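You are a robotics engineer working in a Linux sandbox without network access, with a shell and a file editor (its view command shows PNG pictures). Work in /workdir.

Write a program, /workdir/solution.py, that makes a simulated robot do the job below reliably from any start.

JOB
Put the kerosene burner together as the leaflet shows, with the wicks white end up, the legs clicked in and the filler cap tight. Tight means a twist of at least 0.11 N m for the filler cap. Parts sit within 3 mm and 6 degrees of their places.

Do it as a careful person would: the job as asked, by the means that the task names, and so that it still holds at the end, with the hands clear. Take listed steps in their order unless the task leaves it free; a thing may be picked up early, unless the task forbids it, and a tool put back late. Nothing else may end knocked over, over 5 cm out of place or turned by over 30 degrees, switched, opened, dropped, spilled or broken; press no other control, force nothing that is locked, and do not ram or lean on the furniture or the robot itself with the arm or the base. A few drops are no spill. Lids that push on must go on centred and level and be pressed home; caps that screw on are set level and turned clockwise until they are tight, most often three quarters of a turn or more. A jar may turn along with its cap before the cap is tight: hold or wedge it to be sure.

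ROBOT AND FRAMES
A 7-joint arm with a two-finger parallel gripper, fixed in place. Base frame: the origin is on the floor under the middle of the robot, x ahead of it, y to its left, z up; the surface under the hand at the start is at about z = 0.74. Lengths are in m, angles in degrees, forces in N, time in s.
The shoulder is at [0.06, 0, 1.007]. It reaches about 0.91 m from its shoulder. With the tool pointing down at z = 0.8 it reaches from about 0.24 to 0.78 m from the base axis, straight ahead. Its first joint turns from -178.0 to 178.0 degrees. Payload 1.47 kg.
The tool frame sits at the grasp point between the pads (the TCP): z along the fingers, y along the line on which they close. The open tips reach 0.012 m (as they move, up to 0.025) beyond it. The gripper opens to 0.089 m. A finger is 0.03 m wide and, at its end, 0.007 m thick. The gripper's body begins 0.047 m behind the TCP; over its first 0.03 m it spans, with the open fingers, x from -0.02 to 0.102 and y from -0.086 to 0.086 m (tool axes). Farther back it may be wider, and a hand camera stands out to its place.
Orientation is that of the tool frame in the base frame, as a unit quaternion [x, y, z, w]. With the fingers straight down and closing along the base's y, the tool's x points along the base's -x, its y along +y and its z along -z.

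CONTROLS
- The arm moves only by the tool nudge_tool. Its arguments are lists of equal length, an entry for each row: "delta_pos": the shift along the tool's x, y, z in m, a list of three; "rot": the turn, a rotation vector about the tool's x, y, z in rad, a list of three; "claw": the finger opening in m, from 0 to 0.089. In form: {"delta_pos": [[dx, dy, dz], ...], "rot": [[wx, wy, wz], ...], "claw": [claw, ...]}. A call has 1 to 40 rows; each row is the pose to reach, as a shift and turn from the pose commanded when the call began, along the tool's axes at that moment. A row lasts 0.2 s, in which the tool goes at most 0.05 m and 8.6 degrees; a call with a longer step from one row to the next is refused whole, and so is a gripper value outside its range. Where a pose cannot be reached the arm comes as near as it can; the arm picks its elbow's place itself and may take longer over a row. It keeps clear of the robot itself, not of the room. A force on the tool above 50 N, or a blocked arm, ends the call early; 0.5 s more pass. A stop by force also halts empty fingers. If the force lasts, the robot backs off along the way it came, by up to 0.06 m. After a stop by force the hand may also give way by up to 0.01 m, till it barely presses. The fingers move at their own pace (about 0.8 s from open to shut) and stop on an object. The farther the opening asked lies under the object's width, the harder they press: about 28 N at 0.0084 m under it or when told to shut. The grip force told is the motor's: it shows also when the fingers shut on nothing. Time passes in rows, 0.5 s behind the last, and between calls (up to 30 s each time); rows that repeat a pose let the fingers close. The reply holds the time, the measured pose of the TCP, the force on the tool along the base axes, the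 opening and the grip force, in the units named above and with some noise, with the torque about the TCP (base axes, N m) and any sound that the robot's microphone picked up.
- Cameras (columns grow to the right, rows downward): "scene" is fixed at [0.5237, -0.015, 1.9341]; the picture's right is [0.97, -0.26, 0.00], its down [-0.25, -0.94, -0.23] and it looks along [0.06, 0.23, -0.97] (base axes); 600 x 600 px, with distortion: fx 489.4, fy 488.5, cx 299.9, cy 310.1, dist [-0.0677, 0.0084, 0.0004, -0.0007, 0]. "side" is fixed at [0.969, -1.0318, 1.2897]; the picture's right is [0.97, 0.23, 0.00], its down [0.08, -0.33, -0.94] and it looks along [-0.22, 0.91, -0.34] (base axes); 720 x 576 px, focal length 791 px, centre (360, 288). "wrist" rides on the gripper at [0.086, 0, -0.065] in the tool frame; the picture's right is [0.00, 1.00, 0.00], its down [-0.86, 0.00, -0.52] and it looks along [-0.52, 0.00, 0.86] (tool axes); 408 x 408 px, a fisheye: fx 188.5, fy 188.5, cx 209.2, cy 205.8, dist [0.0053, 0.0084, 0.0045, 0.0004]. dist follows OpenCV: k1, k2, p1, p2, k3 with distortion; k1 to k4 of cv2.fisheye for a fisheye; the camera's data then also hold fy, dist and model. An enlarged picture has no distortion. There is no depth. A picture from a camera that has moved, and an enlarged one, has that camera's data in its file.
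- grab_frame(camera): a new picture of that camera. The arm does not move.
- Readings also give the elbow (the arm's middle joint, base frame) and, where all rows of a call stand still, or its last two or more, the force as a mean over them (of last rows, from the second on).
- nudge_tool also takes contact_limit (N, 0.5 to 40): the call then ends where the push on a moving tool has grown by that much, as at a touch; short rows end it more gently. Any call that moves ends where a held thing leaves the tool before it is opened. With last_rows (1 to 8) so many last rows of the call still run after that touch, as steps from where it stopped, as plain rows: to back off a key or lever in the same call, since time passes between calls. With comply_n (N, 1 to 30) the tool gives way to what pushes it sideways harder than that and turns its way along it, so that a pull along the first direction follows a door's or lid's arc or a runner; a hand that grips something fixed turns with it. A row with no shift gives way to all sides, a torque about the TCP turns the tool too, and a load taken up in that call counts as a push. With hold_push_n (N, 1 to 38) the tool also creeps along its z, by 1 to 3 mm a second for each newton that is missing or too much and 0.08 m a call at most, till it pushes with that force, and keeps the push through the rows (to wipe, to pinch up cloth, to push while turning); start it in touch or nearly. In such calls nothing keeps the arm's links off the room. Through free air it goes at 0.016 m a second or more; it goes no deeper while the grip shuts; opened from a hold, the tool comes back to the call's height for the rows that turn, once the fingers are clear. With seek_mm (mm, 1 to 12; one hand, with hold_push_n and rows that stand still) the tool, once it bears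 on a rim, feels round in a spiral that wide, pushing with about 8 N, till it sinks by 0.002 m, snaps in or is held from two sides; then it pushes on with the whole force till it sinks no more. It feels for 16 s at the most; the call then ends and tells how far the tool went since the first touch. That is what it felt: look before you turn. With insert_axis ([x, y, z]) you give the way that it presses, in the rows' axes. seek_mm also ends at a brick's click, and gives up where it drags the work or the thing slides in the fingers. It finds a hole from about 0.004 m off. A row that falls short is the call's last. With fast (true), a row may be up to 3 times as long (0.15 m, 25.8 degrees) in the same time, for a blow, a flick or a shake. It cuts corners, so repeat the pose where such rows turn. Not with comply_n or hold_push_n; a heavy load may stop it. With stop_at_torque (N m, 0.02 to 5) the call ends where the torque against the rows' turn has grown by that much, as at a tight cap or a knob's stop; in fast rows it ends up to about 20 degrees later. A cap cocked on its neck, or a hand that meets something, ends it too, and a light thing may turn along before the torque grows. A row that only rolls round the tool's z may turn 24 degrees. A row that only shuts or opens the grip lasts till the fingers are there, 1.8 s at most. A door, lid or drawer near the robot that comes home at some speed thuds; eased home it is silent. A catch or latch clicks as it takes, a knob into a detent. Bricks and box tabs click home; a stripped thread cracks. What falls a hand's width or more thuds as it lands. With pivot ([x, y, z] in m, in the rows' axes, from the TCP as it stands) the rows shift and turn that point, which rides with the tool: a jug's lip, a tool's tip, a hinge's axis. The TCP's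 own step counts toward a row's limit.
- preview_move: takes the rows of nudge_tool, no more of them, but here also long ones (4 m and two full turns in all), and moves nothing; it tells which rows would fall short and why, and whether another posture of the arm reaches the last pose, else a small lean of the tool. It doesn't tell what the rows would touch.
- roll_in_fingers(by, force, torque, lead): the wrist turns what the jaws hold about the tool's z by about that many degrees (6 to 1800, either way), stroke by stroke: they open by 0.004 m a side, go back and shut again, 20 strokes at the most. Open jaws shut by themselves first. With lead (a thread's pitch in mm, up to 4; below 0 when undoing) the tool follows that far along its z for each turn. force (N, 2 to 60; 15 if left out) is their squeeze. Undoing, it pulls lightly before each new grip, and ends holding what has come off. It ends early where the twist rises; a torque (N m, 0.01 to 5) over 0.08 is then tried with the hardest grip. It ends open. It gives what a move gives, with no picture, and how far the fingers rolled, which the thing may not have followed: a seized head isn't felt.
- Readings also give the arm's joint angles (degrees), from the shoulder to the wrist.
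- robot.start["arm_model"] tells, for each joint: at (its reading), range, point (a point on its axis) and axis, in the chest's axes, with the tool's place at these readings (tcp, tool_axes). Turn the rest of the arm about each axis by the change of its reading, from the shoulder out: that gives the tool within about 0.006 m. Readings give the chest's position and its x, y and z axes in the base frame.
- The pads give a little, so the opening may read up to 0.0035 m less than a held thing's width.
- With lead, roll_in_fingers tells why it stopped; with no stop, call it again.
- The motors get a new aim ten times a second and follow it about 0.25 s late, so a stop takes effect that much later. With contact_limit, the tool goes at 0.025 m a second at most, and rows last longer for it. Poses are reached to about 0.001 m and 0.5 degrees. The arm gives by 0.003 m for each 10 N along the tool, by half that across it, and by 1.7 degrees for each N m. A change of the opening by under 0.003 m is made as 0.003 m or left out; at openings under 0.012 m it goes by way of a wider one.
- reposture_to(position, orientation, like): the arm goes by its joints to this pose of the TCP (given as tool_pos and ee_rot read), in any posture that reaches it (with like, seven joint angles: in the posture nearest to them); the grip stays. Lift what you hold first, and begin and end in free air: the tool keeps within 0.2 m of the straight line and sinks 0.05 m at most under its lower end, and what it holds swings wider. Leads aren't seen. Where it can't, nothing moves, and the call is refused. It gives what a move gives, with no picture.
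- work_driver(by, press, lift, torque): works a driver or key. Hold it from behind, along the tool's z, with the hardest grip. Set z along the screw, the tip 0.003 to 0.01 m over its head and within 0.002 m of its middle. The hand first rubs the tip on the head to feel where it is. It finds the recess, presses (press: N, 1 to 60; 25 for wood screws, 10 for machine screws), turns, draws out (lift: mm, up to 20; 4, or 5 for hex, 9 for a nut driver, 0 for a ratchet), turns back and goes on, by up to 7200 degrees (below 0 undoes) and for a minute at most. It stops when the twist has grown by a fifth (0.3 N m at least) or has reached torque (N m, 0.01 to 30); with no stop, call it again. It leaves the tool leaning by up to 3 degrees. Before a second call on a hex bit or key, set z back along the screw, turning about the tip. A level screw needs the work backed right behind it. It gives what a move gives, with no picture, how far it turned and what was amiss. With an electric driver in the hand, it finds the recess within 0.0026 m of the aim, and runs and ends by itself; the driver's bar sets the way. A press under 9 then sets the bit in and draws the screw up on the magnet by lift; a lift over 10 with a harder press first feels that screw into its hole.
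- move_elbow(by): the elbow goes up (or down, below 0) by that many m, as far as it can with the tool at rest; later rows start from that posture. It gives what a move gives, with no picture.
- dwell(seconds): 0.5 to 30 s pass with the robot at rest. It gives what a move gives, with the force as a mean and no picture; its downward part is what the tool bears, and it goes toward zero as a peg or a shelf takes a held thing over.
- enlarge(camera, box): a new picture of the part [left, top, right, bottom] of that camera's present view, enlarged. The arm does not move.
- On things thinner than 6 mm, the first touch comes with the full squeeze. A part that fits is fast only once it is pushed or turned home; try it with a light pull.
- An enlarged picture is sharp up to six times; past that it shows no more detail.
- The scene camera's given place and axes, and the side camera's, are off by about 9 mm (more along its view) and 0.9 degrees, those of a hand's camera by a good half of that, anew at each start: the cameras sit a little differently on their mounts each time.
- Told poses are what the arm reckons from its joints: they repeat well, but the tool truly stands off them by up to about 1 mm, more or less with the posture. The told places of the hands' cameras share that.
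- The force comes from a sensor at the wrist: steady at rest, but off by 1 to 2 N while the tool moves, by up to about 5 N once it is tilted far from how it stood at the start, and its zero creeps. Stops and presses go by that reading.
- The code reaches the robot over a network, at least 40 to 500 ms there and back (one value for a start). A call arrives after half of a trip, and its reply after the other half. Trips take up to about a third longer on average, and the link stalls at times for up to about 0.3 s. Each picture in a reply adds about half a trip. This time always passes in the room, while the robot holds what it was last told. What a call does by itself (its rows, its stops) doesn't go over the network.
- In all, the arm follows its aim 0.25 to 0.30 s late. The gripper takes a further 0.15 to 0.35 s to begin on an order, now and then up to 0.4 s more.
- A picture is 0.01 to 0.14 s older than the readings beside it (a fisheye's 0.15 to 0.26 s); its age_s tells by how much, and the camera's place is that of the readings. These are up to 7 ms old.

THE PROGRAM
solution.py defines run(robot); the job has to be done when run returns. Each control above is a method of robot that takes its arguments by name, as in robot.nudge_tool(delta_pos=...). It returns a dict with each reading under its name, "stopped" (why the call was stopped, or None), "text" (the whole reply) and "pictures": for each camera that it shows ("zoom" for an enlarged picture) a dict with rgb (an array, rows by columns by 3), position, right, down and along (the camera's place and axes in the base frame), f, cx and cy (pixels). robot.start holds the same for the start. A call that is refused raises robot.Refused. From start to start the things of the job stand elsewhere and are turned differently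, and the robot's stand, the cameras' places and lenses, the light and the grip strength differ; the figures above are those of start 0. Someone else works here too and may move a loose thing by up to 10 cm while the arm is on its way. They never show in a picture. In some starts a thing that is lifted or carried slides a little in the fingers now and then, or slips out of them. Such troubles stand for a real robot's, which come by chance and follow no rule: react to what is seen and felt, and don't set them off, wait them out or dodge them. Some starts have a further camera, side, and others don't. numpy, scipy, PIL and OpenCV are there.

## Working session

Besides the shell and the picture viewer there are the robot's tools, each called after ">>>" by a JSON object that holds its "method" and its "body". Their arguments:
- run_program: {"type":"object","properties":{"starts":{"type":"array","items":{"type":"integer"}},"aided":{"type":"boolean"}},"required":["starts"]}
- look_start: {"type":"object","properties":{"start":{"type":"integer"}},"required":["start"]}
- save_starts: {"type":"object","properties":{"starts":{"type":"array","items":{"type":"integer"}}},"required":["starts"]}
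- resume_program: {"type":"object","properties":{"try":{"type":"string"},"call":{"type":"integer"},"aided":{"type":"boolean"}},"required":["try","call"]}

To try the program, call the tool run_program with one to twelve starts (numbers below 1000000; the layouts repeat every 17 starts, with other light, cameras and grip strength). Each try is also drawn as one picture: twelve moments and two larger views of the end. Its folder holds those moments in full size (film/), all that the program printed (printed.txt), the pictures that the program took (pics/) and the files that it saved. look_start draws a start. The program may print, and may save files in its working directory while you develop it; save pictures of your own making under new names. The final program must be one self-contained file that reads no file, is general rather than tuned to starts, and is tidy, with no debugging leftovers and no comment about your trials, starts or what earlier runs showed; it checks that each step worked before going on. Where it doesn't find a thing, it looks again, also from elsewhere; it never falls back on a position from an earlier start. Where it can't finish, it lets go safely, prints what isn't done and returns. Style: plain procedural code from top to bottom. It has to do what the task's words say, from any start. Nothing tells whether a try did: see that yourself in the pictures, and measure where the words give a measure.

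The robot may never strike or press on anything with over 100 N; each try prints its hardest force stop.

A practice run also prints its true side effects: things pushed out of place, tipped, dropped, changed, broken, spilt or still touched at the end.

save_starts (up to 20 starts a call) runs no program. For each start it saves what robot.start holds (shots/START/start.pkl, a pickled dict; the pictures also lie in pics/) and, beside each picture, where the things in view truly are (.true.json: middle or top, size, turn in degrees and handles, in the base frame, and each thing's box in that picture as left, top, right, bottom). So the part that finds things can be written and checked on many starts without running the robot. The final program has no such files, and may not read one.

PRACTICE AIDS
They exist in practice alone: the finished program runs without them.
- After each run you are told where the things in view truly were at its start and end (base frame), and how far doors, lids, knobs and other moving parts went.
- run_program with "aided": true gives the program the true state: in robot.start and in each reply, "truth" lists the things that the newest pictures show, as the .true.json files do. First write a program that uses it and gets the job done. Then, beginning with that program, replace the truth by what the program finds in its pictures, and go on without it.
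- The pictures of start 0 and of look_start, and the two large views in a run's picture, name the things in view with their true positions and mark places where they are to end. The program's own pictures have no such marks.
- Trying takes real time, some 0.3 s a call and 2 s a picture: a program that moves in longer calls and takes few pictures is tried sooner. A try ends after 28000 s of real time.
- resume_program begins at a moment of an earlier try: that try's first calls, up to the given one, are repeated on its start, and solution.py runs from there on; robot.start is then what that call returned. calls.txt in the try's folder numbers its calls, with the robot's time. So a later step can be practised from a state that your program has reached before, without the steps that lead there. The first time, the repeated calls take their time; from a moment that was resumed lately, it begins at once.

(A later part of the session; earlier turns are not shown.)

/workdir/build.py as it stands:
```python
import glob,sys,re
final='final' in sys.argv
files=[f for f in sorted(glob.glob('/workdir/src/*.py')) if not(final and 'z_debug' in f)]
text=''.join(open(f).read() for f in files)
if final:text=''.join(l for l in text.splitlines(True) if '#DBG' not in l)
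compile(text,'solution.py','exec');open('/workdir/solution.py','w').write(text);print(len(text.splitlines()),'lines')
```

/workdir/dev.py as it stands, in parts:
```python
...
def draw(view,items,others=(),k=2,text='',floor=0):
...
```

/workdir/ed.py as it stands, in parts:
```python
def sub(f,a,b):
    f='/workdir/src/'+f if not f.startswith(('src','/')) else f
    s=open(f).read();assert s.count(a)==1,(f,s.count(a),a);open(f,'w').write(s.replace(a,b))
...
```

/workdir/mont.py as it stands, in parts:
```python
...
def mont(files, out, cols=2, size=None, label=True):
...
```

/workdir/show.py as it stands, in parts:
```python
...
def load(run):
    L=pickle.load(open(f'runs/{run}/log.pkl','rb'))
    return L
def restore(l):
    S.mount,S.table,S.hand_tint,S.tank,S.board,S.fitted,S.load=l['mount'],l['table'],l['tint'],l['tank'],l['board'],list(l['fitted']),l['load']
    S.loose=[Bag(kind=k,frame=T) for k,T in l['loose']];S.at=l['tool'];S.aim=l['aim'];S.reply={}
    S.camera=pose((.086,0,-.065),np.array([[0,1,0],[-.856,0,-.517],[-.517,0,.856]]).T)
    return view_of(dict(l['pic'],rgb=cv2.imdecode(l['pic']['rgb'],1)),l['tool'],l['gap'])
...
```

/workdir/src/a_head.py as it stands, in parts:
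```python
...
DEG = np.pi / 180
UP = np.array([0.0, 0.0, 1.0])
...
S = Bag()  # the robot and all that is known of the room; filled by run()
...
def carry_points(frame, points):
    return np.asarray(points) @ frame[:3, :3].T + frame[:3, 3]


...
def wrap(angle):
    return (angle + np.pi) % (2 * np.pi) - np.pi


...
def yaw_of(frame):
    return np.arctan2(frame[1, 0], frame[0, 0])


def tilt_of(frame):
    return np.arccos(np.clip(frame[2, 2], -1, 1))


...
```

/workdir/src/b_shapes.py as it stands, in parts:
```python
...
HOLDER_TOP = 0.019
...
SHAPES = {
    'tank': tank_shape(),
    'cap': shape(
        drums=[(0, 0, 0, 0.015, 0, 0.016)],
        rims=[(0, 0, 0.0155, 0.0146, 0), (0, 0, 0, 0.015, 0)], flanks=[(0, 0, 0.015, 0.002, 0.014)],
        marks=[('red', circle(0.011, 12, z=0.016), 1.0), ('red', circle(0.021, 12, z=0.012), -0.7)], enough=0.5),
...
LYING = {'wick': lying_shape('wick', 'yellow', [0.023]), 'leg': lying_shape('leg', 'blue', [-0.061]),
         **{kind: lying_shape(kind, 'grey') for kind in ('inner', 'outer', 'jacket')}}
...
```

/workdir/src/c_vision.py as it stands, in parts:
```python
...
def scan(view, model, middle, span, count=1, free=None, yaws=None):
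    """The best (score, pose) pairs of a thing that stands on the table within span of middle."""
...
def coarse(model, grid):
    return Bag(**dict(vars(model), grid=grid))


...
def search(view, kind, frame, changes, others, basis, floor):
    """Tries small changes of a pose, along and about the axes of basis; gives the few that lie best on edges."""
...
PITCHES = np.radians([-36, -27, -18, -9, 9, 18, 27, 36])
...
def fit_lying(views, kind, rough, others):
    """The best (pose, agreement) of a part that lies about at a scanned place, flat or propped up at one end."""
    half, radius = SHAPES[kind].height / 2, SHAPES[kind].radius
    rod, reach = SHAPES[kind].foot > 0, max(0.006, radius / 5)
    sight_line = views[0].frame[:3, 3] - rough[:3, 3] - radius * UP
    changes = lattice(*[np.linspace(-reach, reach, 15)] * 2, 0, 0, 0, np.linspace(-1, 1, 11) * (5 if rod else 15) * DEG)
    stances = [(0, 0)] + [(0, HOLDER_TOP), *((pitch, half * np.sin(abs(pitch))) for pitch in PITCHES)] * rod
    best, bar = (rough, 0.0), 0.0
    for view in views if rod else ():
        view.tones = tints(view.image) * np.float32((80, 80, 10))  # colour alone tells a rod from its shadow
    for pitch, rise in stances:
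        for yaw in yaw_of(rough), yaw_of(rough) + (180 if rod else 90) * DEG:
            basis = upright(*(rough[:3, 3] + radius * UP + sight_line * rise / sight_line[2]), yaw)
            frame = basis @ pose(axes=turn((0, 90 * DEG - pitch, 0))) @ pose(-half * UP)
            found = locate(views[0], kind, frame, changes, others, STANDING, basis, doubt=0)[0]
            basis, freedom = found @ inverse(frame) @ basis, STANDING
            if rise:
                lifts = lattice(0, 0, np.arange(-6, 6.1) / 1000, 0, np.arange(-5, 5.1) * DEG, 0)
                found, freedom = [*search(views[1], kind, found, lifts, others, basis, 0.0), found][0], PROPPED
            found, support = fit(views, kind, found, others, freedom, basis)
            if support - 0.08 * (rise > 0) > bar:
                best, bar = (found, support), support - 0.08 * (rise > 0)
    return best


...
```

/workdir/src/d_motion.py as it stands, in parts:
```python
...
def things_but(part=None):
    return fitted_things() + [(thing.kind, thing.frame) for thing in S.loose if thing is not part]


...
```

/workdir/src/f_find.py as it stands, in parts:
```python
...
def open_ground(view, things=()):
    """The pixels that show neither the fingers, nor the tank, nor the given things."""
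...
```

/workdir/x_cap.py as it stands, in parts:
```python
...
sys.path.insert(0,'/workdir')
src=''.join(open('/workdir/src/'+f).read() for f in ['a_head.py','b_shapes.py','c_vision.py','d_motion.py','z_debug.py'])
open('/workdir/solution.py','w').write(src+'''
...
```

```bash
cd /workdir && cat src/d_motion.py src/e_plan.py
```

```text
# ---------------------------------------------------------------- the arm and the room

OPEN = 0.089
LEAST_SPARE = 0.008


def hand_axes(heading, lean=0.0):
    """Fingers down and the camera's side towards heading; lean lifts that side."""
    return turn(heading * UP) @ np.diag([1.0, -1.0, -1.0]) @ turn((0, lean, 0))


def heading_of(tool):
    return np.arctan2(tool[0, 1], -tool[1, 1])


def swivel(tool):
    """The hand's heading against the arm's; the last joint takes it up."""
    return wrap(heading_of(tool) - bearing(tool[:3, 3]))


def wrist_of(tool):
    """The middle of the wrist joint in the tool frame, and the way from there to the shoulder."""
    way = tool[:3, :3].T @ (SHOULDER - tool[:3, 3]) + 0.2468 * UP
    offset = 0.076 * np.array([way[0], way[1], 0]) / np.hypot(way[0], way[1])
    return offset - 0.2468 * UP, way - offset


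def spare(tool):
    """How much farther the arm could stretch."""
    return 0.649 - np.linalg.norm(wrist_of(tool)[1])


def wrist_bend(tool):
    """How far the hand is bent down or aside against the forearm; below 0 the wrist would have to flip."""
    way = -tool[:3, :3] @ wrist_of(tool)[1]
    length, outwards = np.linalg.norm(way), np.arctan2(way[1], way[0])
    slope = (np.arccos(-way[2] / length) - 12.7 * DEG
             - np.arccos(np.clip((length ** 2 + 0.3513 ** 2 - 0.2977 ** 2) / (2 * length * 0.3513), -1, 1)))
    x, y, z = tool[:3, 2] @ turn(outwards * UP)
    return -x * np.cos(slope) - z * np.sin(slope) + 0.3 * abs(y)


@lru_cache
def hand_points(opening):
    """Points all over the hand and its camera, in the tool frame."""
    points = []
    for low, high in [*hand_boxes(opening), np.array([(0.025, -0.02, -0.12), (0.104, 0.02, -0.05)])]:
        counts = (high - low) / (0.006 if high[2] > -0.03 else 0.011)
        grid = np.stack(np.meshgrid(*map(np.linspace, low, high, counts.astype(int) + 2)), axis=-1).reshape(-1, 3)
        points.append(grid[((grid == low) | (grid == high)).any(axis=1)])
    return np.concatenate(points)


def body_points(tool, opening):
    """The hand and the wrist as balls: their middles and radii."""
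    wrist = wrist_of(tool)[0]
    side = np.cross(UP, wrist) / 0.076 * 0.04
    balls = np.array([-0.18 * UP, -0.24 * UP, wrist + side, wrist - side])
    hand = hand_points(round(opening, 3))
    return carry_points(tool, np.concatenate([hand, balls])), np.repeat([0, 0.05], [len(hand), len(balls)])


def fitted_things():
    return [('tank', S.tank)] + [(kind, S.tank @ seat) for kind, seat in S.fitted]


def things_but(part=None):
    return fitted_things() + [(thing.kind, thing.frame) for thing in S.loose if thing is not part]


def pillars(things):
    """Things as upright tubes (x, y, inner radius, outer radius, top), with the holders of wicks and legs."""
    rows = []
    for kind, frame in things:
        for x, y, inner, outer, low, high in SHAPES[kind].drums:
            ends = carry_points(frame, np.linspace((x, y, low), (x, y, high), 1 if tilt_of(frame) < 0.1 else 6)[::-1])
            if tilt_of(frame) < 0.1:
                rows.append((*ends[0, :2], inner, outer, frame[2, 3] + high))
            else:
                rows += [(*end[:2], 0, outer, end[2] + outer * np.sin(tilt_of(frame))) for end in ends]
    holes = [frame for kind, frame in S.homes + things if in_holder(kind, frame)]
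    return np.array(rows + [(*frame[:2, 3], 0, 0.03, S.table + HOLDER_TOP) for frame in holes])


def in_holder(kind, frame):
    return SHAPES[kind].foot > 0 and tilt_of(frame) < 0.3 and frame[2, 3] < S.table + HOLDER_TOP


def gaps(points, radii, tubes):
    """The least distance between the balls and each of the tubes."""
    low = points[:, 2] - radii < tubes[:, 4].max() + 0.03
    if not low.any():
        return np.full(len(tubes), 0.03)
    points, radii = points[low, None], radii[low, None]
    out = np.hypot(points[..., 0] - tubes[:, 0], points[..., 1] - tubes[:, 1])
    aside = np.maximum(out - tubes[:, 3], np.where(tubes[:, 2] > 0, tubes[:, 2] - out, -1))
    above = points[..., 2] - tubes[:, 4]
    gap = np.hypot(np.maximum(aside, 0), np.maximum(above, 0)) + np.minimum(np.maximum(aside, above), 0)
    return (gap - radii).min(axis=0)


def board_gap(points, radii=0.0):
    x, y, z = carry_points(inverse(S.board), points).T
    face = (z * BOARD_BACK - y * BOARD_TOP) / np.hypot(BOARD_BACK, BOARD_TOP)
    return (np.max([abs(x) - BOARD_HALF, face, z - BOARD_TOP], axis=0) - radii).min()


def load_points(tool, load):
    """The hand's points and those of the load (kind, pose in the tool frame), if there is one."""
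    points = carry_points(tool, hand_points(0.03))
    return points if load is None else np.concatenate([points, hull_points(load[0], tool @ load[1])])


def overhead(tool, load=None):
    """The same pose at the height at which hand and load pass over everything on the table."""
    tallest = max(S.table + SHAPES['leg'].height, pillars(things_but())[:, 4].max())
    return raised(tool, tallest + (0.028 if load else 0.02) - load_points(tool, load)[:, 2].min())


def drawn_in(tool, load=None):
    """The pose drawn towards the shoulder till it is within reach and clear of the leaflet."""
    tool = tool.copy()
    while spare(tool) < LEAST_SPARE - 0.001 or board_gap(load_points(tool, load)) < 0.02:
        if np.linalg.norm(tool[:2, 3] - SHOULDER[:2]) < 0.3:
            break
        tool[:2, 3] -= polar(0.004, bearing(tool[:3, 3]))
    return tool


# ---------------------------------------------------------------- moving

def note(reply):
    S.reply = reply
    if 'heard' in reply['text']: say('HEARD', [row for row in reply['text'].split('\n') if row.startswith('heard')])  #DBG
    S.at = pose(reply['tool_pos'], Rotation.from_quat(reply['ee_rot']).as_matrix())


def between(start, goal, share):
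    change = turn_vector(start[:3, :3].T @ goal[:3, :3])
    return pose(start[:3, 3] + share * (goal[:3, 3] - start[:3, 3]), start[:3, :3] @ turn(share * change))


def line(start, goal, step=0.045, swing=8 * DEG):
    """Even rows from one pose to another."""
    change = inverse(start) @ goal
    count = int(max(np.linalg.norm(change[:3, 3]) / step, np.linalg.norm(turn_vector(change[:3, :3])) / swing)) + 1
    return [between(start, goal, (k + 1) / count) for k in range(count)]


def eased(count):
    return (1 - np.cos(np.linspace(0, np.pi, count + 1)[1:])) / 2


def glide(start, goal):
    """Rows from one pose to another that start and end gently."""
    return [between(start, goal, share) for share in eased(len(line(start, goal, 0.022, 5 * DEG)) + 1)]


def follow(path, claw=None, **options):
    """Takes the tool through the poses, one a row; tells whether it was stopped on the way."""
    S.claw = S.claw if claw is None else claw
    path = [row for start, goal in zip([S.aim] + path, path) for row in line(start, goal)]
    for first in range(0, len(path), 40):
        part = path[first:first + 40]
        rows = [inverse(S.aim) @ goal for goal in part]
        note(S.robot.nudge_tool(delta_pos=[row[:3, 3].tolist() for row in rows],
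                                rot=[turn_vector(row[:3, :3]).tolist() for row in rows],
                                claw=[float(S.claw)] * len(rows), **options))
        if S.reply['stopped']:
            way = [between(start, goal, share) for start, goal in zip([S.aim] + part, part)
                   for share in np.linspace(0, 1, 20)]
            S.aim = min(way, key=lambda point: np.linalg.norm((point - S.at)[:3] * (0.05, 0.05, 0.05, 1)))
            if np.linalg.norm(S.aim[:3, 3] - S.at[:3, 3]) > 0.004:
                S.aim = S.at.copy()
            if 'asked' not in S.reply['stopped']: say('STOPPED', S.reply['stopped'][:170])  #DBG
        else:
            S.aim = part[-1]
        if S.load and (S.reply['finger_gap'] < 0.4 * S.way.hold.width or 'left the tool' in str(S.reply['stopped'])):
            kind, S.load = S.load[0], None
            raise Mishap(f'the {NAMES[kind]} slipped out of the fingers')
        if S.reply['stopped']:
            return True
    return False


def go(path, claw=None):
    """Follows a path through free air and comes to rest at its end."""
    if follow(path + path[-1:], claw) or np.linalg.norm((S.at - S.aim)[:3, 3]) > 0.008:
        raise Mishap('the arm did not get where it was sent')


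def move(goal, claw=None):
    go(glide(S.aim, goal), claw)


def feel(goal, limit, step=0.004):
    """A slow straight move that ends at a touch; tells whether there was one."""
    return follow(line(S.aim, goal, step, 2 * DEG) + [goal], contact_limit=limit)


def set_fingers(opening):
    follow([S.aim] * 2, opening)


def travel(goal, claw=None):
    """Up, round the shoulder over everything on the table, and down to the goal."""
    start, end = (max(tool, overhead(tool, S.load), key=lambda frame: frame[2, 3]) for tool in (S.aim, goal))
    if start is not S.aim and S.aim[2, 3] < start[2, 3] - 0.002:
        move(drawn_in(start, S.load) if spare(start) < LEAST_SPARE - 0.001 else start)
    first, last = (np.array([np.linalg.norm(tool[:2, 3] - SHOULDER[:2]), bearing(tool[:3, 3]), tool[2, 3],
                             swivel(tool), *turn_vector(hand_axes(heading_of(tool)).T @ tool[:3, :3])])
                   for tool in (S.aim, end))
    change = last - first
    count = max(np.linalg.norm(change[:3] * (1, max(first[0], last[0]), 1)) / 0.025,
                np.hypot(change[1] + change[3], np.linalg.norm(change[4:])) / (5 * DEG))
    path = []
    for share in eased(int(count) + 2):
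        radius, angle, height, spin, *tilt = first + share * change
        place = SHOULDER[:2] + polar(radius, angle)
        path.append(drawn_in(pose((*place, height), hand_axes(angle + spin) @ turn(tilt)), S.load))
    go(path + glide(path[-1], goal), claw)


def jump(goal):
    """Goes by the joints to a pose in free air, elbow up; this also sets the commanded pose anew."""
    like = np.degrees([bearing(goal[:3, 3]), 0, 0, 80 * DEG, 0, 80 * DEG, -swivel(goal)])
    joints = S.reply['joint angles']
    if abs(joints[2]) < 30:
        like[1::2] = joints[1::2]
    try:
        note(S.robot.reposture_to(position=goal[:3, 3].tolist(), like=like.tolist(),
                                  orientation=Rotation.from_matrix(goal[:3, :3]).as_quat().tolist()))
    except S.robot.Refused as refusal:  #DBG
        say('refused', refusal)  #DBG
        return False  #DBG
    except S.robot.Refused:
        return False
    S.aim = S.at.copy() if S.reply['stopped'] else goal
    return not S.reply['stopped']


def go_above(tool, claw=None):
    """Goes high above a pose and sets the arm's posture anew."""
    above = drawn_in(overhead(tool, S.load), S.load)
    travel(above, claw)
    jump(above)


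def unleaned(tool):
    return pose(tool[:3, 3], hand_axes(heading_of(tool)))


def look(points):
    """An enlarged view from the hand camera that takes in the points."""
    lens = S.robot.start['pictures']['wrist']
    local = carry_points(inverse(S.at @ S.camera @ S.mount), points)
    flat = np.clip(local[:, :2] / np.maximum(local[:, 2:], 0.02), -1.3, 1.3)
    half = max(np.ptp(flat, axis=0).max() / 2, 0.19)
    corners = (flat.max(axis=0) + flat.min(axis=0)) / 2 + half * np.array([(-1, -1), (1, -1), (1, 1), (-1, 1)])
    slope = np.linalg.norm(corners, axis=1, keepdims=True) + 1e-9
    u, v = ((lens['cx'], lens['cy']) + lens['f'] * corners * np.arctan(slope) / slope).T
    box = np.clip([u[0] + u[3], v[0] + v[1], u[1] + u[2], v[2] + v[3]], 0, 2 * len(lens['rgb'])) / 2
    reply = S.robot.enlarge(camera='wrist', box=[int(edge) for edge in box])
    keep_shot(reply)  #DBG
    return view_of(reply['pictures']['zoom'], S.at, S.reply['finger_gap'])


# ---------------------------------------------------------------- choosing a grip
# width: what the fingers read on the part; depth: how far below its top the finger tips go;
# wide, release: how much wider they open to take it and to let it go; wall: radius at which a wall is pinched;
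# entry, seat: the height of its foot over the tank's as it meets its place, and when it is home

def handling(width, depth, wide, release, entry, seat, wall=0.0):
    return Bag(width=width, depth=depth, wide=wide, release=release, entry=entry, seat=seat, wall=wall)


HANDLING = {
    'cap': handling(0.0304, 0.011, 0.016, 0.009, 0.078, 0.0715),
    'wick': handling(0.012, 0.021, 0.014, 0.008, 0.090, 0.066),
    'inner': handling(0.048, 0.025, 0.018, 0.010, 0.097, 0.090),
    'outer': handling(0.0052, 0.022, 0.017, 0.008, 0.090, 0.084, wall=0.0447),
    'spreader': handling(0.014, 0.011, 0.018, 0.010, 0.160, 0.154),
    'jacket': handling(0.0044, 0.0125, 0.018, 0.009, 0.084, 0.078, wall=0.0575),
    'leg': handling(0.0148, 0.040, 0.016, 0.011, 0.075, 0.062),
    'ring': handling(0.006, 0.018, 0.016, 0.011, 0.197, 0.1853),
}
SPINS = np.arange(0, 360, 7.5) * DEG
LEANS = np.arange(0, 56, 5) * DEG


def hold_at(cost, point, heading, lean, width, shift=0.0):
    """A hold whose finger tips' edge runs through a point of the part, shift behind the middle of that edge."""
    axes = hand_axes(heading, lean)
    return Bag(cost=cost, width=width, tool=pose(point + axes @ (shift, 0, -tip_depth(width)), axes))


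def fin_holds(cost, lean, radius):
    grip = HANDLING['ring']
    point = np.array([*polar(radius, FINS[0]), SHAPES['ring'].height - grip.depth + 0.0155 * np.sin(lean)])
    return [hold_at(cost + extra, point, FINS[0] + side, lean, grip.width) for side, extra in ((np.pi, 0), (0, 0.5))]


@lru_cache
def sliding_holds():
    """Holds that will do to slide the ring: by a fin's outer end, or across the plate between two fins."""
    fins, found = pillars([('ring', pose())])[1:], []
    for lean in LEANS:
        cost = lean / (10 * DEG)
        found += fin_holds(cost, lean, 0.09)
        for angle in FINS[0] + np.arange(20, 101, 10) * DEG:
            for side in (90 * DEG, -90 * DEG):
                point = np.array([*polar(0.0924, angle), 0.002 + 0.0155 * np.sin(lean)])
                hold = hold_at(cost + 1, point, angle + side, lean, 0.039)
                points = carry_points(hold.tool, hand_points(0.039 + HANDLING['ring'].wide))
                if gaps(points, np.zeros(len(points)), fins).min() > 0.004:
                    found.append(hold)
    return sorted(found, key=lambda hold: hold.cost)


@lru_cache
def holds(kind):
    """The ways to hold a part, with the tool's pose in the part's frame, cheapest first."""
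    grip, found = HANDLING[kind], []
    height = SHAPES[kind].height - grip.depth
    for lean in LEANS:
        cost, shift = lean / (10 * DEG), grip.depth * np.sin(lean) / 2
        if kind == 'ring':
            found += fin_holds(cost, lean, 0.058)
        elif grip.wall:
            corner = 0.0155 * np.sin(lean) * (kind == 'jacket')
            found += [hold_at(cost + 400 * corner, np.array([0, side, height + corner]), 0, lean, grip.width)
                      for side in (grip.wall, -grip.wall)]
        else:
            shift = min(0.013, lean * 0.03) if kind in ('cap', 'spreader') else shift
            found.append(hold_at(cost, height * UP, 0, lean, grip.width, shift))
    return sorted(found, key=lambda hold: hold.cost)


@lru_cache
def rising_holds(kind):
    """Holds that lean so far that they take a part as it lies, and then stand it up."""
    grip, model, found = HANDLING[kind], SHAPES[kind], []
    depths = {'wick': (0.012, 0.004), 'leg': (0.03, 0.015, 0.045, 0.06)}.get(kind, (0.012, 0.0))
    for lean in np.array([*range(-55, -29, 5), *range(35, 91, 5)]) * DEG:
        cost, way = (abs(lean) / (30 * DEG) - 1.5) ** 2, np.sign(lean)
        if not grip.wall:
            top = np.array([way * min(model.radius - 0.002, 0.012), 0, model.height])
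            found += [hold_at(cost + rank / 2, top - depth * UP, 0, lean, grip.width, -0.0155 * way)
                      for rank, depth in enumerate(depths)]
        elif abs(lean) < 56 * DEG:
            found += [hold_at(4 * cost, np.array([0, side, model.height - 0.016]), 0, lean, grip.width, 0.0155 * way)
                      for side in (grip.wall, -grip.wall)]
    return sorted(found, key=lambda hold: hold.cost)


def spun(kind, frame):
    """The poses that are the same as this one to a part."""
    return [frame @ upright(0, 0, 0, spin) for spin in (np.radians([0, 120, 240]) if kind == 'ring' else SPINS)]


def reach_cost(tools):
    """How awkward the poses are for the arm."""
    slack, twist = min(map(spare, tools)), max(abs(swivel(tool)) for tool in tools)
    if slack < LEAST_SPARE or twist > 160 * DEG or min(map(wrist_bend, tools)) < 0.05:
        return np.inf
    return (twist / (120 * DEG)) ** 2 + max(0, 0.025 - slack) / 0.012 + (max(0, slack - 0.35) / 0.05) ** 2


def crowding_cost(tool, opening, tubes):
    """How near the hand comes to other things; over 30 where it would touch one."""
    points, radii = body_points(tool, opening)
    if (points[:, 2] - radii).min() < S.table + 0.001:
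        return np.inf
    gap = np.append(gaps(points, radii, tubes), board_gap(points, radii) - 0.015)
    return (np.maximum(0, 1 - gap / 0.012) ** 2).sum() * 4 + 30 * (gap.min() < 0)


def best_spin(kind, frame, hold, opening, things, lift, bound=np.inf):
    """The cheapest (cost, pose of the part) for the hand to be at a part with this hold, and to lift it."""
    options = [(reach_cost([part @ hold, raised(part @ hold, lift)]), part) for part in spun(kind, frame)]
    tubes, best = pillars(things), (np.inf, None)
    for cost, part in sorted(options, key=lambda pair: pair[0]):
        if cost >= min(bound, best[0]):
            break
        eye = Bag(frame=raised(part @ hold, 0.03) @ S.camera, tool=None)
        cost += crowding_cost(part @ hold, opening, tubes)
        cost += 2 * hidden(carry_points(part, circle(SHAPES[kind].radius, 6, z=0.02)), eye, things).mean()
        if cost < best[0]:
            best = cost, part
    return best


def plan_seat(kind, seat, hold, width, bound=np.inf):
    """The cheapest (cost, seat turned about its axis) for a part that is held in this way."""
    tool = S.tank @ seat @ hold
    lift = overhead(tool, (kind, inverse(hold)))[2, 3] - tool[2, 3]
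    cost, end = best_spin(kind, S.tank @ seat, hold, width + HANDLING[kind].release, things_but(), lift, bound)
    return cost, seat if end is None else inverse(S.tank) @ end


def plan(part, seat):
    """The cheapest way to take a part and to set it on its seat, or None."""
    best, least, kind = None, 30, part.kind
    for hold in holds(kind):
        if hold.cost >= least:
            break
        taking, start = best_spin(kind, part.frame, hold.tool, hold.width + HANDLING[kind].wide,
                                  things_but(part), 0.05, least - hold.cost)
        if hold.cost + taking < least:
            putting, end = plan_seat(kind, seat, hold.tool, hold.width, least - hold.cost - taking)
            if hold.cost + taking + putting < least:
                best, least = Bag(hold=hold, start=start, seat=end), hold.cost + taking + putting
    return best


def plan_slide(ring):
    """A way to slide the ring a little over the table so that a fin comes nearer and faces the arm, or None."""
    def remoteness(frame):
        inwards = bearing(frame[:3, 3]) + np.pi
        askew = min(abs(wrap(yaw_of(frame) + fin - inwards)) for fin in FINS)
        return np.linalg.norm(frame[:2, 3] - SHOULDER[:2]) + 0.1 * askew ** 2

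    def rim_gap(frame):
        points = carry_points(frame, circle(SHAPES['ring'].radius, 48, z=0.006))
        return min(gaps(points, np.zeros(len(points)), tubes).min(), board_gap(points))

    tubes, inwards = pillars(things_but(ring)), bearing(ring.frame[:3, 3]) + np.pi
    goals = [pose((*polar(far, inwards + side * DEG), 0)) @ ring.frame @ upright(0, 0, 0, spin * DEG)
             for far in (0.045, 0.03, 0.015, 0) for side in (0, -30, 30) for spin in range(-60, 61, 10)]
    room = min(0.008, rim_gap(ring.frame) - 0.001)
    goals = [goal for goal in goals if remoteness(goal) < remoteness(ring.frame) - 0.02 and rim_gap(goal) > room]
    grips = [(hold, start) for hold in sliding_holds() for start in spun('ring', ring.frame)
             if reach_cost([start @ hold.tool, raised(start @ hold.tool, 0.035)]) < 3]
    for goal in sorted(goals, key=remoteness):
        for hold, start in grips:
            end, opening = goal @ inverse(ring.frame) @ start, hold.width + HANDLING['ring'].wide
            tools = [between(start, end, share) @ hold.tool for share in (0, 0.5, 1)]
            if (reach_cost(tools + [raised(tools[2], 0.035)]) < 3
                    and max(crowding_cost(tool, opening, tubes) for tool in tools) < 10):
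                return Bag(hold=hold, start=start, end=end)
    return None


def plan_rising(part):
    """The cheapest way to take a fallen part and to stand it where one of its kind stood, or None."""
    kind, model, things = part.kind, SHAPES[part.kind], things_but(part)
    opening, tubes = HANDLING[kind].width + HANDLING[kind].release + 0.002, pillars(things)
    homes, ends = [frame for other, frame in S.homes if other == kind], [part.frame]
    if not model.foot:
        homes.append(upright(*carry_points(part.frame, model.height / 2 * UP)[:2], S.table))
        ends.append(part.frame @ pose(model.height * UP, turn((np.pi, 0, 0))))
    homes = [home for home in homes if all(apart(home, frame) > model.radius + min(SHAPES[other].radius, 0.122) + 0.003
                                           for other, frame in things)]
    best, least = None, 30
    for hold in rising_holds(kind):
        taking = []
        for start in [frame for end in ends for frame in spun(kind, end)[::2]]:
            tool = start @ hold.tool
            cost = hold.cost + 4 * tool[2, 1] ** 2 + reach_cost([tool, raised(tool, 0.05)])
            if cost < least and tool[2, 2] < 0 and abs(tool[2, 1]) < (0.1 if model.foot else 0.75):
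                taking.append((cost + crowding_cost(tool, opening, tubes), start))
        cost, start = min(taking, key=lambda pair: pair[0], default=(np.inf, None))
        for home in homes if cost < least else ():
            putting, end = best_spin(kind, home, hold.tool, opening, things, 0.05, least - cost)
            if cost + putting < least:
                best, least = Bag(hold=hold, start=start, end=end, opening=opening), cost + putting
    say('rising', least, best and [round(np.arcsin(best.hold.tool[2, 0]) / DEG)] + [(round(swivel(frame @ best.hold.tool) / DEG), round(spare(frame @ best.hold.tool), 3)) for frame in (best.start, best.end)])  #DBG
    return best


def seats():
    """The parts and their poses on the tank, in the leaflet's order."""
    sockets = sorted(SOCKETS, key=lambda xy: -np.linalg.norm(carry_points(S.tank, (*xy, 0)) - SHOULDER))
    places = ([('cap', NECK)] + [('wick', hole) for hole in HOLES]
              + [(kind, (0, 0)) for kind in ('inner', 'outer', 'spreader', 'jacket')]
              + [('leg', socket) for socket in sockets] + [('ring', (0, 0))])
    return [(kind, upright(*place, HANDLING[kind].seat)) for kind, place in places]
```

```bash
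cd /workdir && cat show.py | head -70 && cat t_lie3.py && cat x_drop2.py && cat src/z_debug.py && grep -n "lying\|MISHAP\|rising" runs/027_start121/log.txt | sed -n 1,60p
```

```text
from dev import *
import sys
def load(run):
    L=pickle.load(open(f'runs/{run}/log.pkl','rb'))
    return L
def restore(l):
    S.mount,S.table,S.hand_tint,S.tank,S.board,S.fitted,S.load=l['mount'],l['table'],l['tint'],l['tank'],l['board'],list(l['fitted']),l['load']
    S.loose=[Bag(kind=k,frame=T) for k,T in l['loose']];S.at=l['tool'];S.aim=l['aim'];S.reply={}
    S.camera=pose((.086,0,-.065),np.array([[0,1,0],[-.856,0,-.517],[-.517,0,.856]]).T)
    return view_of(dict(l['pic'],rgb=cv2.imdecode(l['pic']['rgb'],1)),l['tool'],l['gap'])
if __name__=='__main__':
    ims=[];bare=False
    for a in sys.argv[1:]:
        if a=='raw':bare=not bare;continue
        if 'start' in a:L=load(a);continue
        l=L[int(a)];v=restore(l);ims.append(draw(v,[] if bare else l['items'],[t for t in things_but() if t[0]!='tank' or all(k!='tank' for k,_ in l['items'])] if l['tag']!='cal' and l['tag'][:4] not in('wide','near') else [],k=1.5,text=a+' '+l['tag']))
    mont(ims,'v/a.png',3 if len(ims)!=4 else 2,612 if len(ims)<7 else 500)
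from t_sc import *
ims=[]
for run,i in zip(sys.argv[1::2],map(int,sys.argv[2::2])):
    L=load(run);l=L[i];k,F=l['items'][0];v1=restore(L[i-1]);v2=restore(l);h=SHAPES[k].height/2;c=carry_points(F,h*UP)
    rough=scan(v1,coarse(LYING[k],0.0015),c,0.04,1,open_ground(v1))[0][1]
    F2,s=fit_lying([v1,v2],k,rough,things_but())
    for v in (v1,v2):
        ims.append(draw(v,[(k,F),(k,F2)],k=1.5,text='%.2f %.2f'%(colour_match(v,k,F,[],0),colour_match(v,k,F2,[],0))))
        print([np.round(match_edges(v,k,f,[],.0008).support,2) for f in (F,F2)],(v.frame[:3,3]-c).round(3))
mont(ims,'v/a.png',2,612)


_lift, DROPS = lift, {}


def lift():
    _lift()
    kind = S.load[0]
    if DROPS.get(kind, 0) > 0 and hasattr(S.way, 'seat'):
        DROPS[kind] -= 1
        load, extra = S.load, RNG.uniform(0, 0.07)
        rows = [inverse(S.aim) @ r for r in line(S.aim, drawn_in(raised(S.aim, extra + 0.03), S.load), 0.012)]
        n = max(0, len(rows) - 4)
        S.load = None
        S.claw = S.reply['finger_gap'] + 0.0035
        note(S.robot.nudge_tool(delta_pos=[r[:3, 3].tolist() for r in rows], rot=[turn_vector(r[:3, :3]).tolist() for r in rows],
                                claw=[0.0 if i < n else S.claw for i in range(len(rows))]))
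        S.aim = S.aim @ rows[-1]
        set_fingers(S.claw + 0.006)
        say('DROP', kind, extra)
        raise Mishap('dropped ' + kind)


def keep_truth():
    pass


def run(robot):
    global RNG
    vars(S).update(robot=robot, mount=np.eye(4), scene_error=np.eye(4), table=TABLE_HEIGHT, hand_tint=None,
                   tank=None, board=None, loose=[], fitted=[], homes=[], load=None, claw=OPEN, tight=False)
    note(robot.start)
    S.aim = S.at.copy()
    S.camera = inverse(S.at) @ view_of(robot.start['pictures']['wrist']).told
    RNG = np.random.default_rng(int(robot.start['pictures']['scene']['rgb'].sum()))
    import builtins
    shown = builtins.print
    globals()['print'] = lambda *a: None
    persist(learn_camera)
    failed, report = set(), []
    todo = seats()
    for kind, seat in [todo[i] for i in (0, 1, 2, 7, 8, 9, 10, 11, 12, 13, 14)]:
        if kind in failed or (kind == 'spreader' and 'inner' in failed) or (kind == 'ring' and 'leg' in failed):
            continue
        DROPS[kind] = 0 if kind == 'leg' and [k for k, _ in S.fitted].count('leg') == 1 else 1
        first = len(LINES)
        try:
            persist(put_on, kind, seat)
        except Mishap:
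            failed.add(kind)
            say('FAILED', kind)
        mine = LINES[first:]
        report.append(f"{kind}:{sum('MISHAP' in l for l in mine)}m{sum('] rising' in l for l in mine)}r" + '!FAIL' * (kind in failed))
    shown(' '.join(report))
    park(0)
    finish_log()


LOG, LINES = [], []
np.set_printoptions(precision=3, suppress=True, linewidth=200)


def say(*words, quiet=False):
    text = ' '.join(f'{w:.2f}' if isinstance(w, float) else str(w.round(1)) if isinstance(w, np.ndarray) and abs(w).max() > 1.5 else str(w) for w in words)
    LINES.append(f"[{S.reply.get('time_s', 0):.0f}] {text}" if hasattr(S, 'reply') else text)


def keep_shot(reply):
    S.shot = reply


def keep_scene(view):
    LOG.append(dict(tag='scene', view=dict(vars(view), tones=None, maps={}, image=cv2.imencode('.png', view.image.round().clip(0, 255).astype(np.uint8))[1]),
                    error=S.scene_error, table=S.table, fitted=list(S.fitted), tank=S.tank, time=S.reply['time_s']))
    say(f'#{len(LOG) - 1}', 'scene')


def keep_truth():
    view = look(around(S.at[:3, 3], 0.3))
    record('mishap', view, [])


def record(tag, view, items, *words):
    pic = dict(S.shot['pictures']['zoom'])
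    pic['rgb'] = cv2.imencode('.png', pic['rgb'])[1]
    LOG.append(dict(tag=tag, pic=pic, tool=view.tool, gap=view.opening, items=items, mount=S.mount, table=S.table, tint=S.hand_tint,
                    tank=S.tank, board=S.board, fitted=list(S.fitted), loose=[(t.kind, t.frame) for t in S.loose], load=S.load,
                    truth=S.shot.get('truth'), taken=getattr(S, 'taken', None), aim=S.aim, q=S.reply['joint angles'], time=S.reply['time_s']))
    say(f'#{len(LOG) - 1}', tag, *words)


def finish_log():
    pickle.dump(LOG, open('log.pkl', 'wb'))
    open('log.txt', 'w').write('\n'.join(LINES) + '\n')
    print('fitted', len(S.fitted), 'time', S.reply['time_s'])
17:[76] MISHAP dropped cap
57:[189] MISHAP the filler cap does not go on to its place
99:[316] MISHAP the filler cap does not go on to its place
108:[346] MISHAP the filler cap was not found and taken
148:[477] MISHAP the filler cap does not go on to its place
158:[535] MISHAP dropped wick
178:[620] MISHAP dropped wick
200:[702] MISHAP dropped inner
203:[706] lying? inner 0.93 [0.398, 0.227]
204:[722] #92 lying1 inner [0.413, 0.215]
205:[731] #93 lying2 inner 0.21 90.00
206:[731] lying? inner 0.76 [0.05, 0.428]
207:[744] #94 lying1 inner [0.056, 0.473]
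208:[754] #95 lying2 inner 0.00 0.00
209:[754] lying? inner 0.75 [-0.007, 0.371]
210:[766] #96 lying1 inner [-0.019, 0.395]
211:[773] #97 lying2 inner 0.18 90.00
212:[773] MISHAP the inner flame tube was not found
239:[839] lying? inner 0.92 [0.398, 0.227]
240:[849] #111 lying1 inner [0.411, 0.215]
241:[859] #112 lying2 inner 0.21 90.00
242:[859] lying? inner 0.76 [-0.007, 0.371]
243:[871] #113 lying1 inner [-0.021, 0.395]
244:[878] #114 lying2 inner 0.18 90.00
245:[878] lying? inner 0.76 [0.05, 0.428]
246:[886] #115 lying1 inner [0.056, 0.471]
247:[896] #116 lying2 inner 0.00 0.00
248:[896] MISHAP the inner flame tube was not found
275:[962] lying? inner 0.92 [0.398, 0.227]
276:[972] #130 lying1 inner [0.405, 0.213]
277:[982] #131 lying2 inner 0.30 90.00
278:[982] lying? inner 0.76 [-0.007, 0.371]
279:[994] #132 lying1 inner [-0.012, 0.399]
280:[1001] #133 lying2 inner 0.12 90.00
281:[1001] lying? inner 0.76 [0.05, 0.428]
282:[1008] #134 lying1 inner [0.054, 0.471]
283:[1019] #135 lying2 inner 0.00 0.00
284:[1019] MISHAP the inner flame tube was not found
311:[1076] lying? inner 0.92 [0.398, 0.227]
312:[1086] #149 lying1 inner [0.405, 0.212]
313:[1096] #150 lying2 inner 0.32 90.01
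314:[1096] lying? inner 0.76 [0.05, 0.428]
315:[1108] #151 lying1 inner [0.057, 0.473]
316:[1119] #152 lying2 inner 0.00 0.00
317:[1119] lying? inner 0.76 [-0.007, 0.371]
318:[1130] #153 lying1 inner [0.03, 0.345]
319:[1137] #154 lying2 inner 0.14 90.00
320:[1137] MISHAP the inner flame tube was not found
328:[1161] MISHAP dropped outer
331:[1165] lying? outer 0.91 [0.446, 0.506]
332:[1185] #158 lying1 outer [0.44, 0.506]
333:[1190] #159 lying2 outer 0.69 89.97
334:[1190] rising 0.67 [45, (-92, np.float64(0.029)), (-33, np.float64(0.194))]
354:[1298] MISHAP dropped jacket
371:[1375] MISHAP dropped leg
401:[1475] lying? leg 0.76 [0.671, -0.106]
402:[1485] #187 lying1 leg [0.698, -0.073]
403:[1493] #188 lying2 leg 0.00 0.00
404:[1493] lying? leg 0.69 [0.632, -0.058]
405:[1503] #189 lying1 leg [0.674, -0.065]
```

```bash
cd /workdir && cp -r src old/src_027 && cat ed.py && cat dev.py | head -30 && python3 - <<'E'
from ed import *
sub('c_vision.py',"""    stances = [(0, 0)] + [(0, HOLDER_TOP), *((pitch, half * np.sin(abs(pitch))) for pitch in PITCHES)] * rod
""","""    stances = [(0, 0), (0, HOLDER_TOP)]
    stances += [(pitch, half * np.sin(abs(pitch)) - radius * (1 - np.cos(pitch))) for pitch in PITCHES]
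""")
E
python3 build.py
cat > t_lie4.py <<'E'
from show import *
import time
ims=[]
for run,i in zip(sys.argv[1::2],map(int,sys.argv[2::2])):
    L=load(run);l=L[i];k,F=l['items'][0];v1=restore(L[i-1]);v2=restore(l);h=SHAPES[k].height/2;c=carry_points(F,h*UP)
    rough=scan(v1,coarse(LYING[k],0.0015),c,0.04,1,open_ground(v1))[0][1]
    t=time.time();F2,s=fit_lying([v1,v2],k,rough,things_but())
    print(run,i,k,'support %.2f tilt %.1f'%(s,tilt_of(F2)/DEG),'was %.1f'%(tilt_of(F)/DEG),'moved',((carry_points(F2,h*UP)-c)*1e3).round(1),'t %.1f'%(time.time()-t))
    for v in (v1,v2): ims.append(draw(v,[(k,F2)],k=1.5,text='%s %.2f'%(run,s)))
mont(ims[:8],'v/a.png',4,400)
E
python3 t_lie4.py 027_start121 93 027_start121 131 027_start121 150 027_start121 159; grep -h "lying2 \(inner\|outer\|jacket\)" runs/027_start*/log.txt | wc -l
```

```text
def sub(f,a,b):
    f='/workdir/src/'+f if not f.startswith(('src','/')) else f
    s=open(f).read();assert s.count(a)==1,(f,s.count(a),a);open(f,'w').write(s.replace(a,b))
def cut(f,a,b,new=''):
    f='/workdir/src/'+f
    s=open(f).read();assert s.count(a)==1,(f,s.count(a),a);i=s.index(a);j=len(s) if b is None else s.index(b,i+1);open(f,'w').write(s[:i]+new+s[j:])
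import glob,pickle,json,cv2,numpy as np,time
from mont import mont
np.set_printoptions(precision=4,suppress=True,linewidth=200)
exec(''.join(open(f).read() for f in sorted(glob.glob('/workdir/src/*.py'))))
def reset(): S.homes=[];S.load=None;S.mount=np.eye(4);S.table=.74;S.hand_tint=None
reset()
KIND={'kerosene tank':'tank','filler cap':'cap','wick tube':'wick','inner flame tube':'inner','outer flame tube':'outer','flame spreader':'spreader','burner jacket':'jacket','burner leg':'leg','pot ring':'ring'}
def truth_things(T):
    out=[]
    for t in T:
        if t['name'] not in KIND:continue
        k=KIND[t['name']];y=np.radians(t['yaw']);c=np.array(t['centre'][:2])
        if k=='tank':c=c+.004*np.array([-np.sin(y),np.cos(y)])
        out.append((k,upright(*c,t['foot_top_z'][0],y)))
    return out
def start_truth(s): return truth_things(json.load(open(f'/workdir/shots/{s%17}/pics/000_scene.true.json'))['things'])
def draw(view,items,others=(),k=2,text='',floor=0):
    im=cv2.resize(cv2.cvtColor(np.clip(view.image,0,255).astype(np.uint8),cv2.COLOR_RGB2BGR),None,fx=k,fy=k,interpolation=cv2.INTER_CUBIC)
    for n,(kind,T) in enumerate(items):
        P=carry_points(T,outline(kind,T,view)[0]);P=P[~hidden(P,view,list(items)+list(others))&(P[:,2]>floor)]
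        for u in (project(view,P)[0]+.5)*k-.5:
            if abs(u).max()<5000:cv2.circle(im,(int(u[0]*16),int(u[1]*16)),16,[(0,255,0),(255,0,255),(0,255,255)][n%3],-1,cv2.LINE_AA,4)
    cv2.putText(im,text,(3,30),0,.55,(0,255,255),2)
    return im
1841 lines
027_start121 93 inner support 0.33 tilt 92.5 was 90.0 moved [-6.4  4.6 17.3] t 2.3
027_start121 131 inner support 0.67 tilt 110.7 was 90.0 moved [ 0.5  3.9 12.3] t 2.2
027_start121 150 inner support 0.75 tilt 110.7 was 90.0 moved [-0.   4.3 11.9] t 2.2
027_start121 159 outer support 0.71 tilt 90.0 was 90.0 moved [-0.1 -0.1  0.2] t 3.2
25
```

View /workdir/v/a.png

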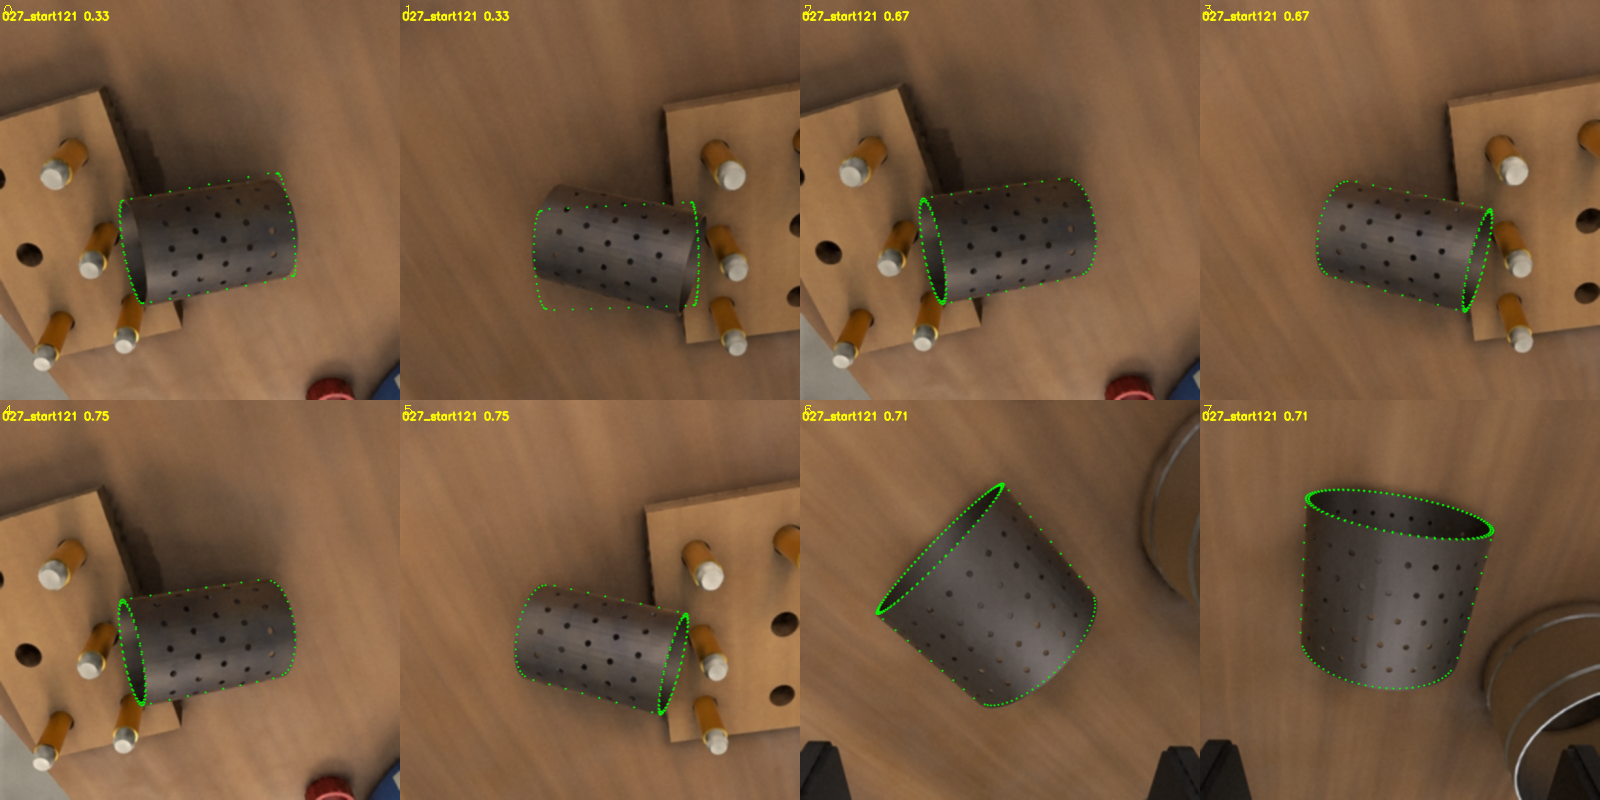

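```bash
cd /workdir && cat > t_lie5.py <<'E'
from show import *
import time,re
for f in sorted(glob.glob('runs/02[2-7]_start*/log.txt')):
    run=f.split('/')[1];hits=re.findall(r'#(\d+) lying2 (inner|outer|jacket) ([\d.]+)',open(f).read())
    if not hits:continue
    L=load(run);seen=[]
    for i,k,s0 in hits:
        i=int(i);l=L[i];k,F=l['items'][0];v1=restore(L[i-1]);v2=restore(l);h=SHAPES[k].height/2
        xy=eval(re.search(r'#%d lying1 \w+ (.*)'%(i-1),open(f).read()).group(1))
        rough=scan(v1,coarse(LYING[k],0.0015),np.array([*xy,S.table]),0.004,1,open_ground(v1))[0][1]
        c=carry_points(F,h*UP)
        t=time.time();F2,s=fit_lying([v1,v2],k,rough,things_but())
        c2=carry_points(F2,h*UP)
        print(run[4:],i,k,s0,'-> %.2f tilt %.0f'%(s,tilt_of(F2)/DEG),'moved',((c2-c)*1e3).round(0),'from rough',((c2-rough[:3,3])[:2]*1e3).round(0),'%.0f'%(wrap(2*(np.arctan2(F2[1,2],F2[0,2])-yaw_of(rough)))/2/DEG),'t %.1f'%(time.time()-t))
E
python3 t_lie5.py
```

```text
start119 49 outer 0.05 -> 0.00 tilt 0 moved [-6. -1. -8.] from rough [0. 0.] -42 t 1.8
start119 51 outer 0.00 -> 0.00 tilt 0 moved [-1.  0.  0.] from rough [0. 0.] -36 t 1.2
start119 53 outer 0.00 -> 0.00 tilt 0 moved [0. 0. 0.] from rough [0. 0.] -36 t 2.0
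start119 57 outer 0.00 -> 0.00 tilt 0 moved [-0. -0.  0.] from rough [0. 0.] -42 t 1.6
start119 59 outer 0.00 -> 0.00 tilt 0 moved [ 0. -0.  0.] from rough [0. 0.] -36 t 1.2
start119 61 outer 0.00 -> 0.00 tilt 0 moved [-0.  3.  0.] from rough [0. 0.] -42 t 2.0
start119 65 outer 0.00 -> 0.00 tilt 0 moved [-2.  2.  0.] from rough [0. 0.] -36 t 2.0
start119 67 outer 0.00 -> 0.00 tilt 0 moved [1. 0. 0.] from rough [0. 0.] -42 t 1.2
start119 69 outer 0.00 -> 0.00 tilt 0 moved [-1.  0.  0.] from rough [0. 0.] -42 t 2.4
start119 73 outer 0.00 -> 0.08 tilt 56 moved [-16.   2.  24.] from rough [-14.   2.] -19 t 1.8
start119 75 outer 0.00 -> 0.00 tilt 0 moved [0. 0. 0.] from rough [0. 0.] -36 t 1.3
start119 77 outer 0.00 -> 0.00 tilt 0 moved [0. 0. 0.] from rough [0. 0.] -42 t 1.9
start121 93 inner 0.21 -> 0.24 tilt 90 moved [-0.  0. -0.] from rough [-7.  5.] 3 t 2.5
start121 95 inner 0.00 -> 0.16 tilt 114 moved [-6.  7. -2.] from rough [-7.  8.] -16 t 2.2
start121 97 inner 0.18 -> 0.29 tilt 101 moved [ -5. -12.   5.] from rough [-5. -6.] -77 t 2.3
start121 112 inner 0.21 -> 0.53 tilt 112 moved [-6.  2. 14.] from rough [-12.   7.] -5 t 2.7
start121 114 inner 0.18 -> 0.26 tilt 100 moved [-1.  1.  1.] from rough [-5.  5.] 14 t 2.6
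start121 116 inner 0.00 -> 0.21 tilt 90 moved [-10.   8.  12.] from rough [-10.   7.] 3 t 2.3
start121 131 inner 0.30 -> 0.69 tilt 111 moved [ 1.  4. 12.] from rough [-6.  7.] -4 t 2.6
start121 133 inner 0.12 -> 0.12 tilt 90 moved [12. 11.  0.] from rough [5. 6.] -80 t 2.3
start121 135 inner 0.00 -> 0.20 tilt 90 moved [-9.  7. 13.] from rough [-10.   7.] 2 t 2.3
start121 150 inner 0.32 -> 0.74 tilt 111 moved [-0.  4. 12.] from rough [-6.  9.] -4 t 2.5
start121 152 inner 0.00 -> 0.18 tilt 90 moved [-12.   6.  13.] from rough [-11.   6.] 2 t 2.4
start121 154 inner 0.14 -> 0.38 tilt 78 moved [-3.  9.  9.] from rough [-2.  9.] -87 t 2.4
start121 159 outer 0.69 -> 0.68 tilt 90 moved [ 0.  0. -0.] from rough [12. -3.] 81 t 3.6
```

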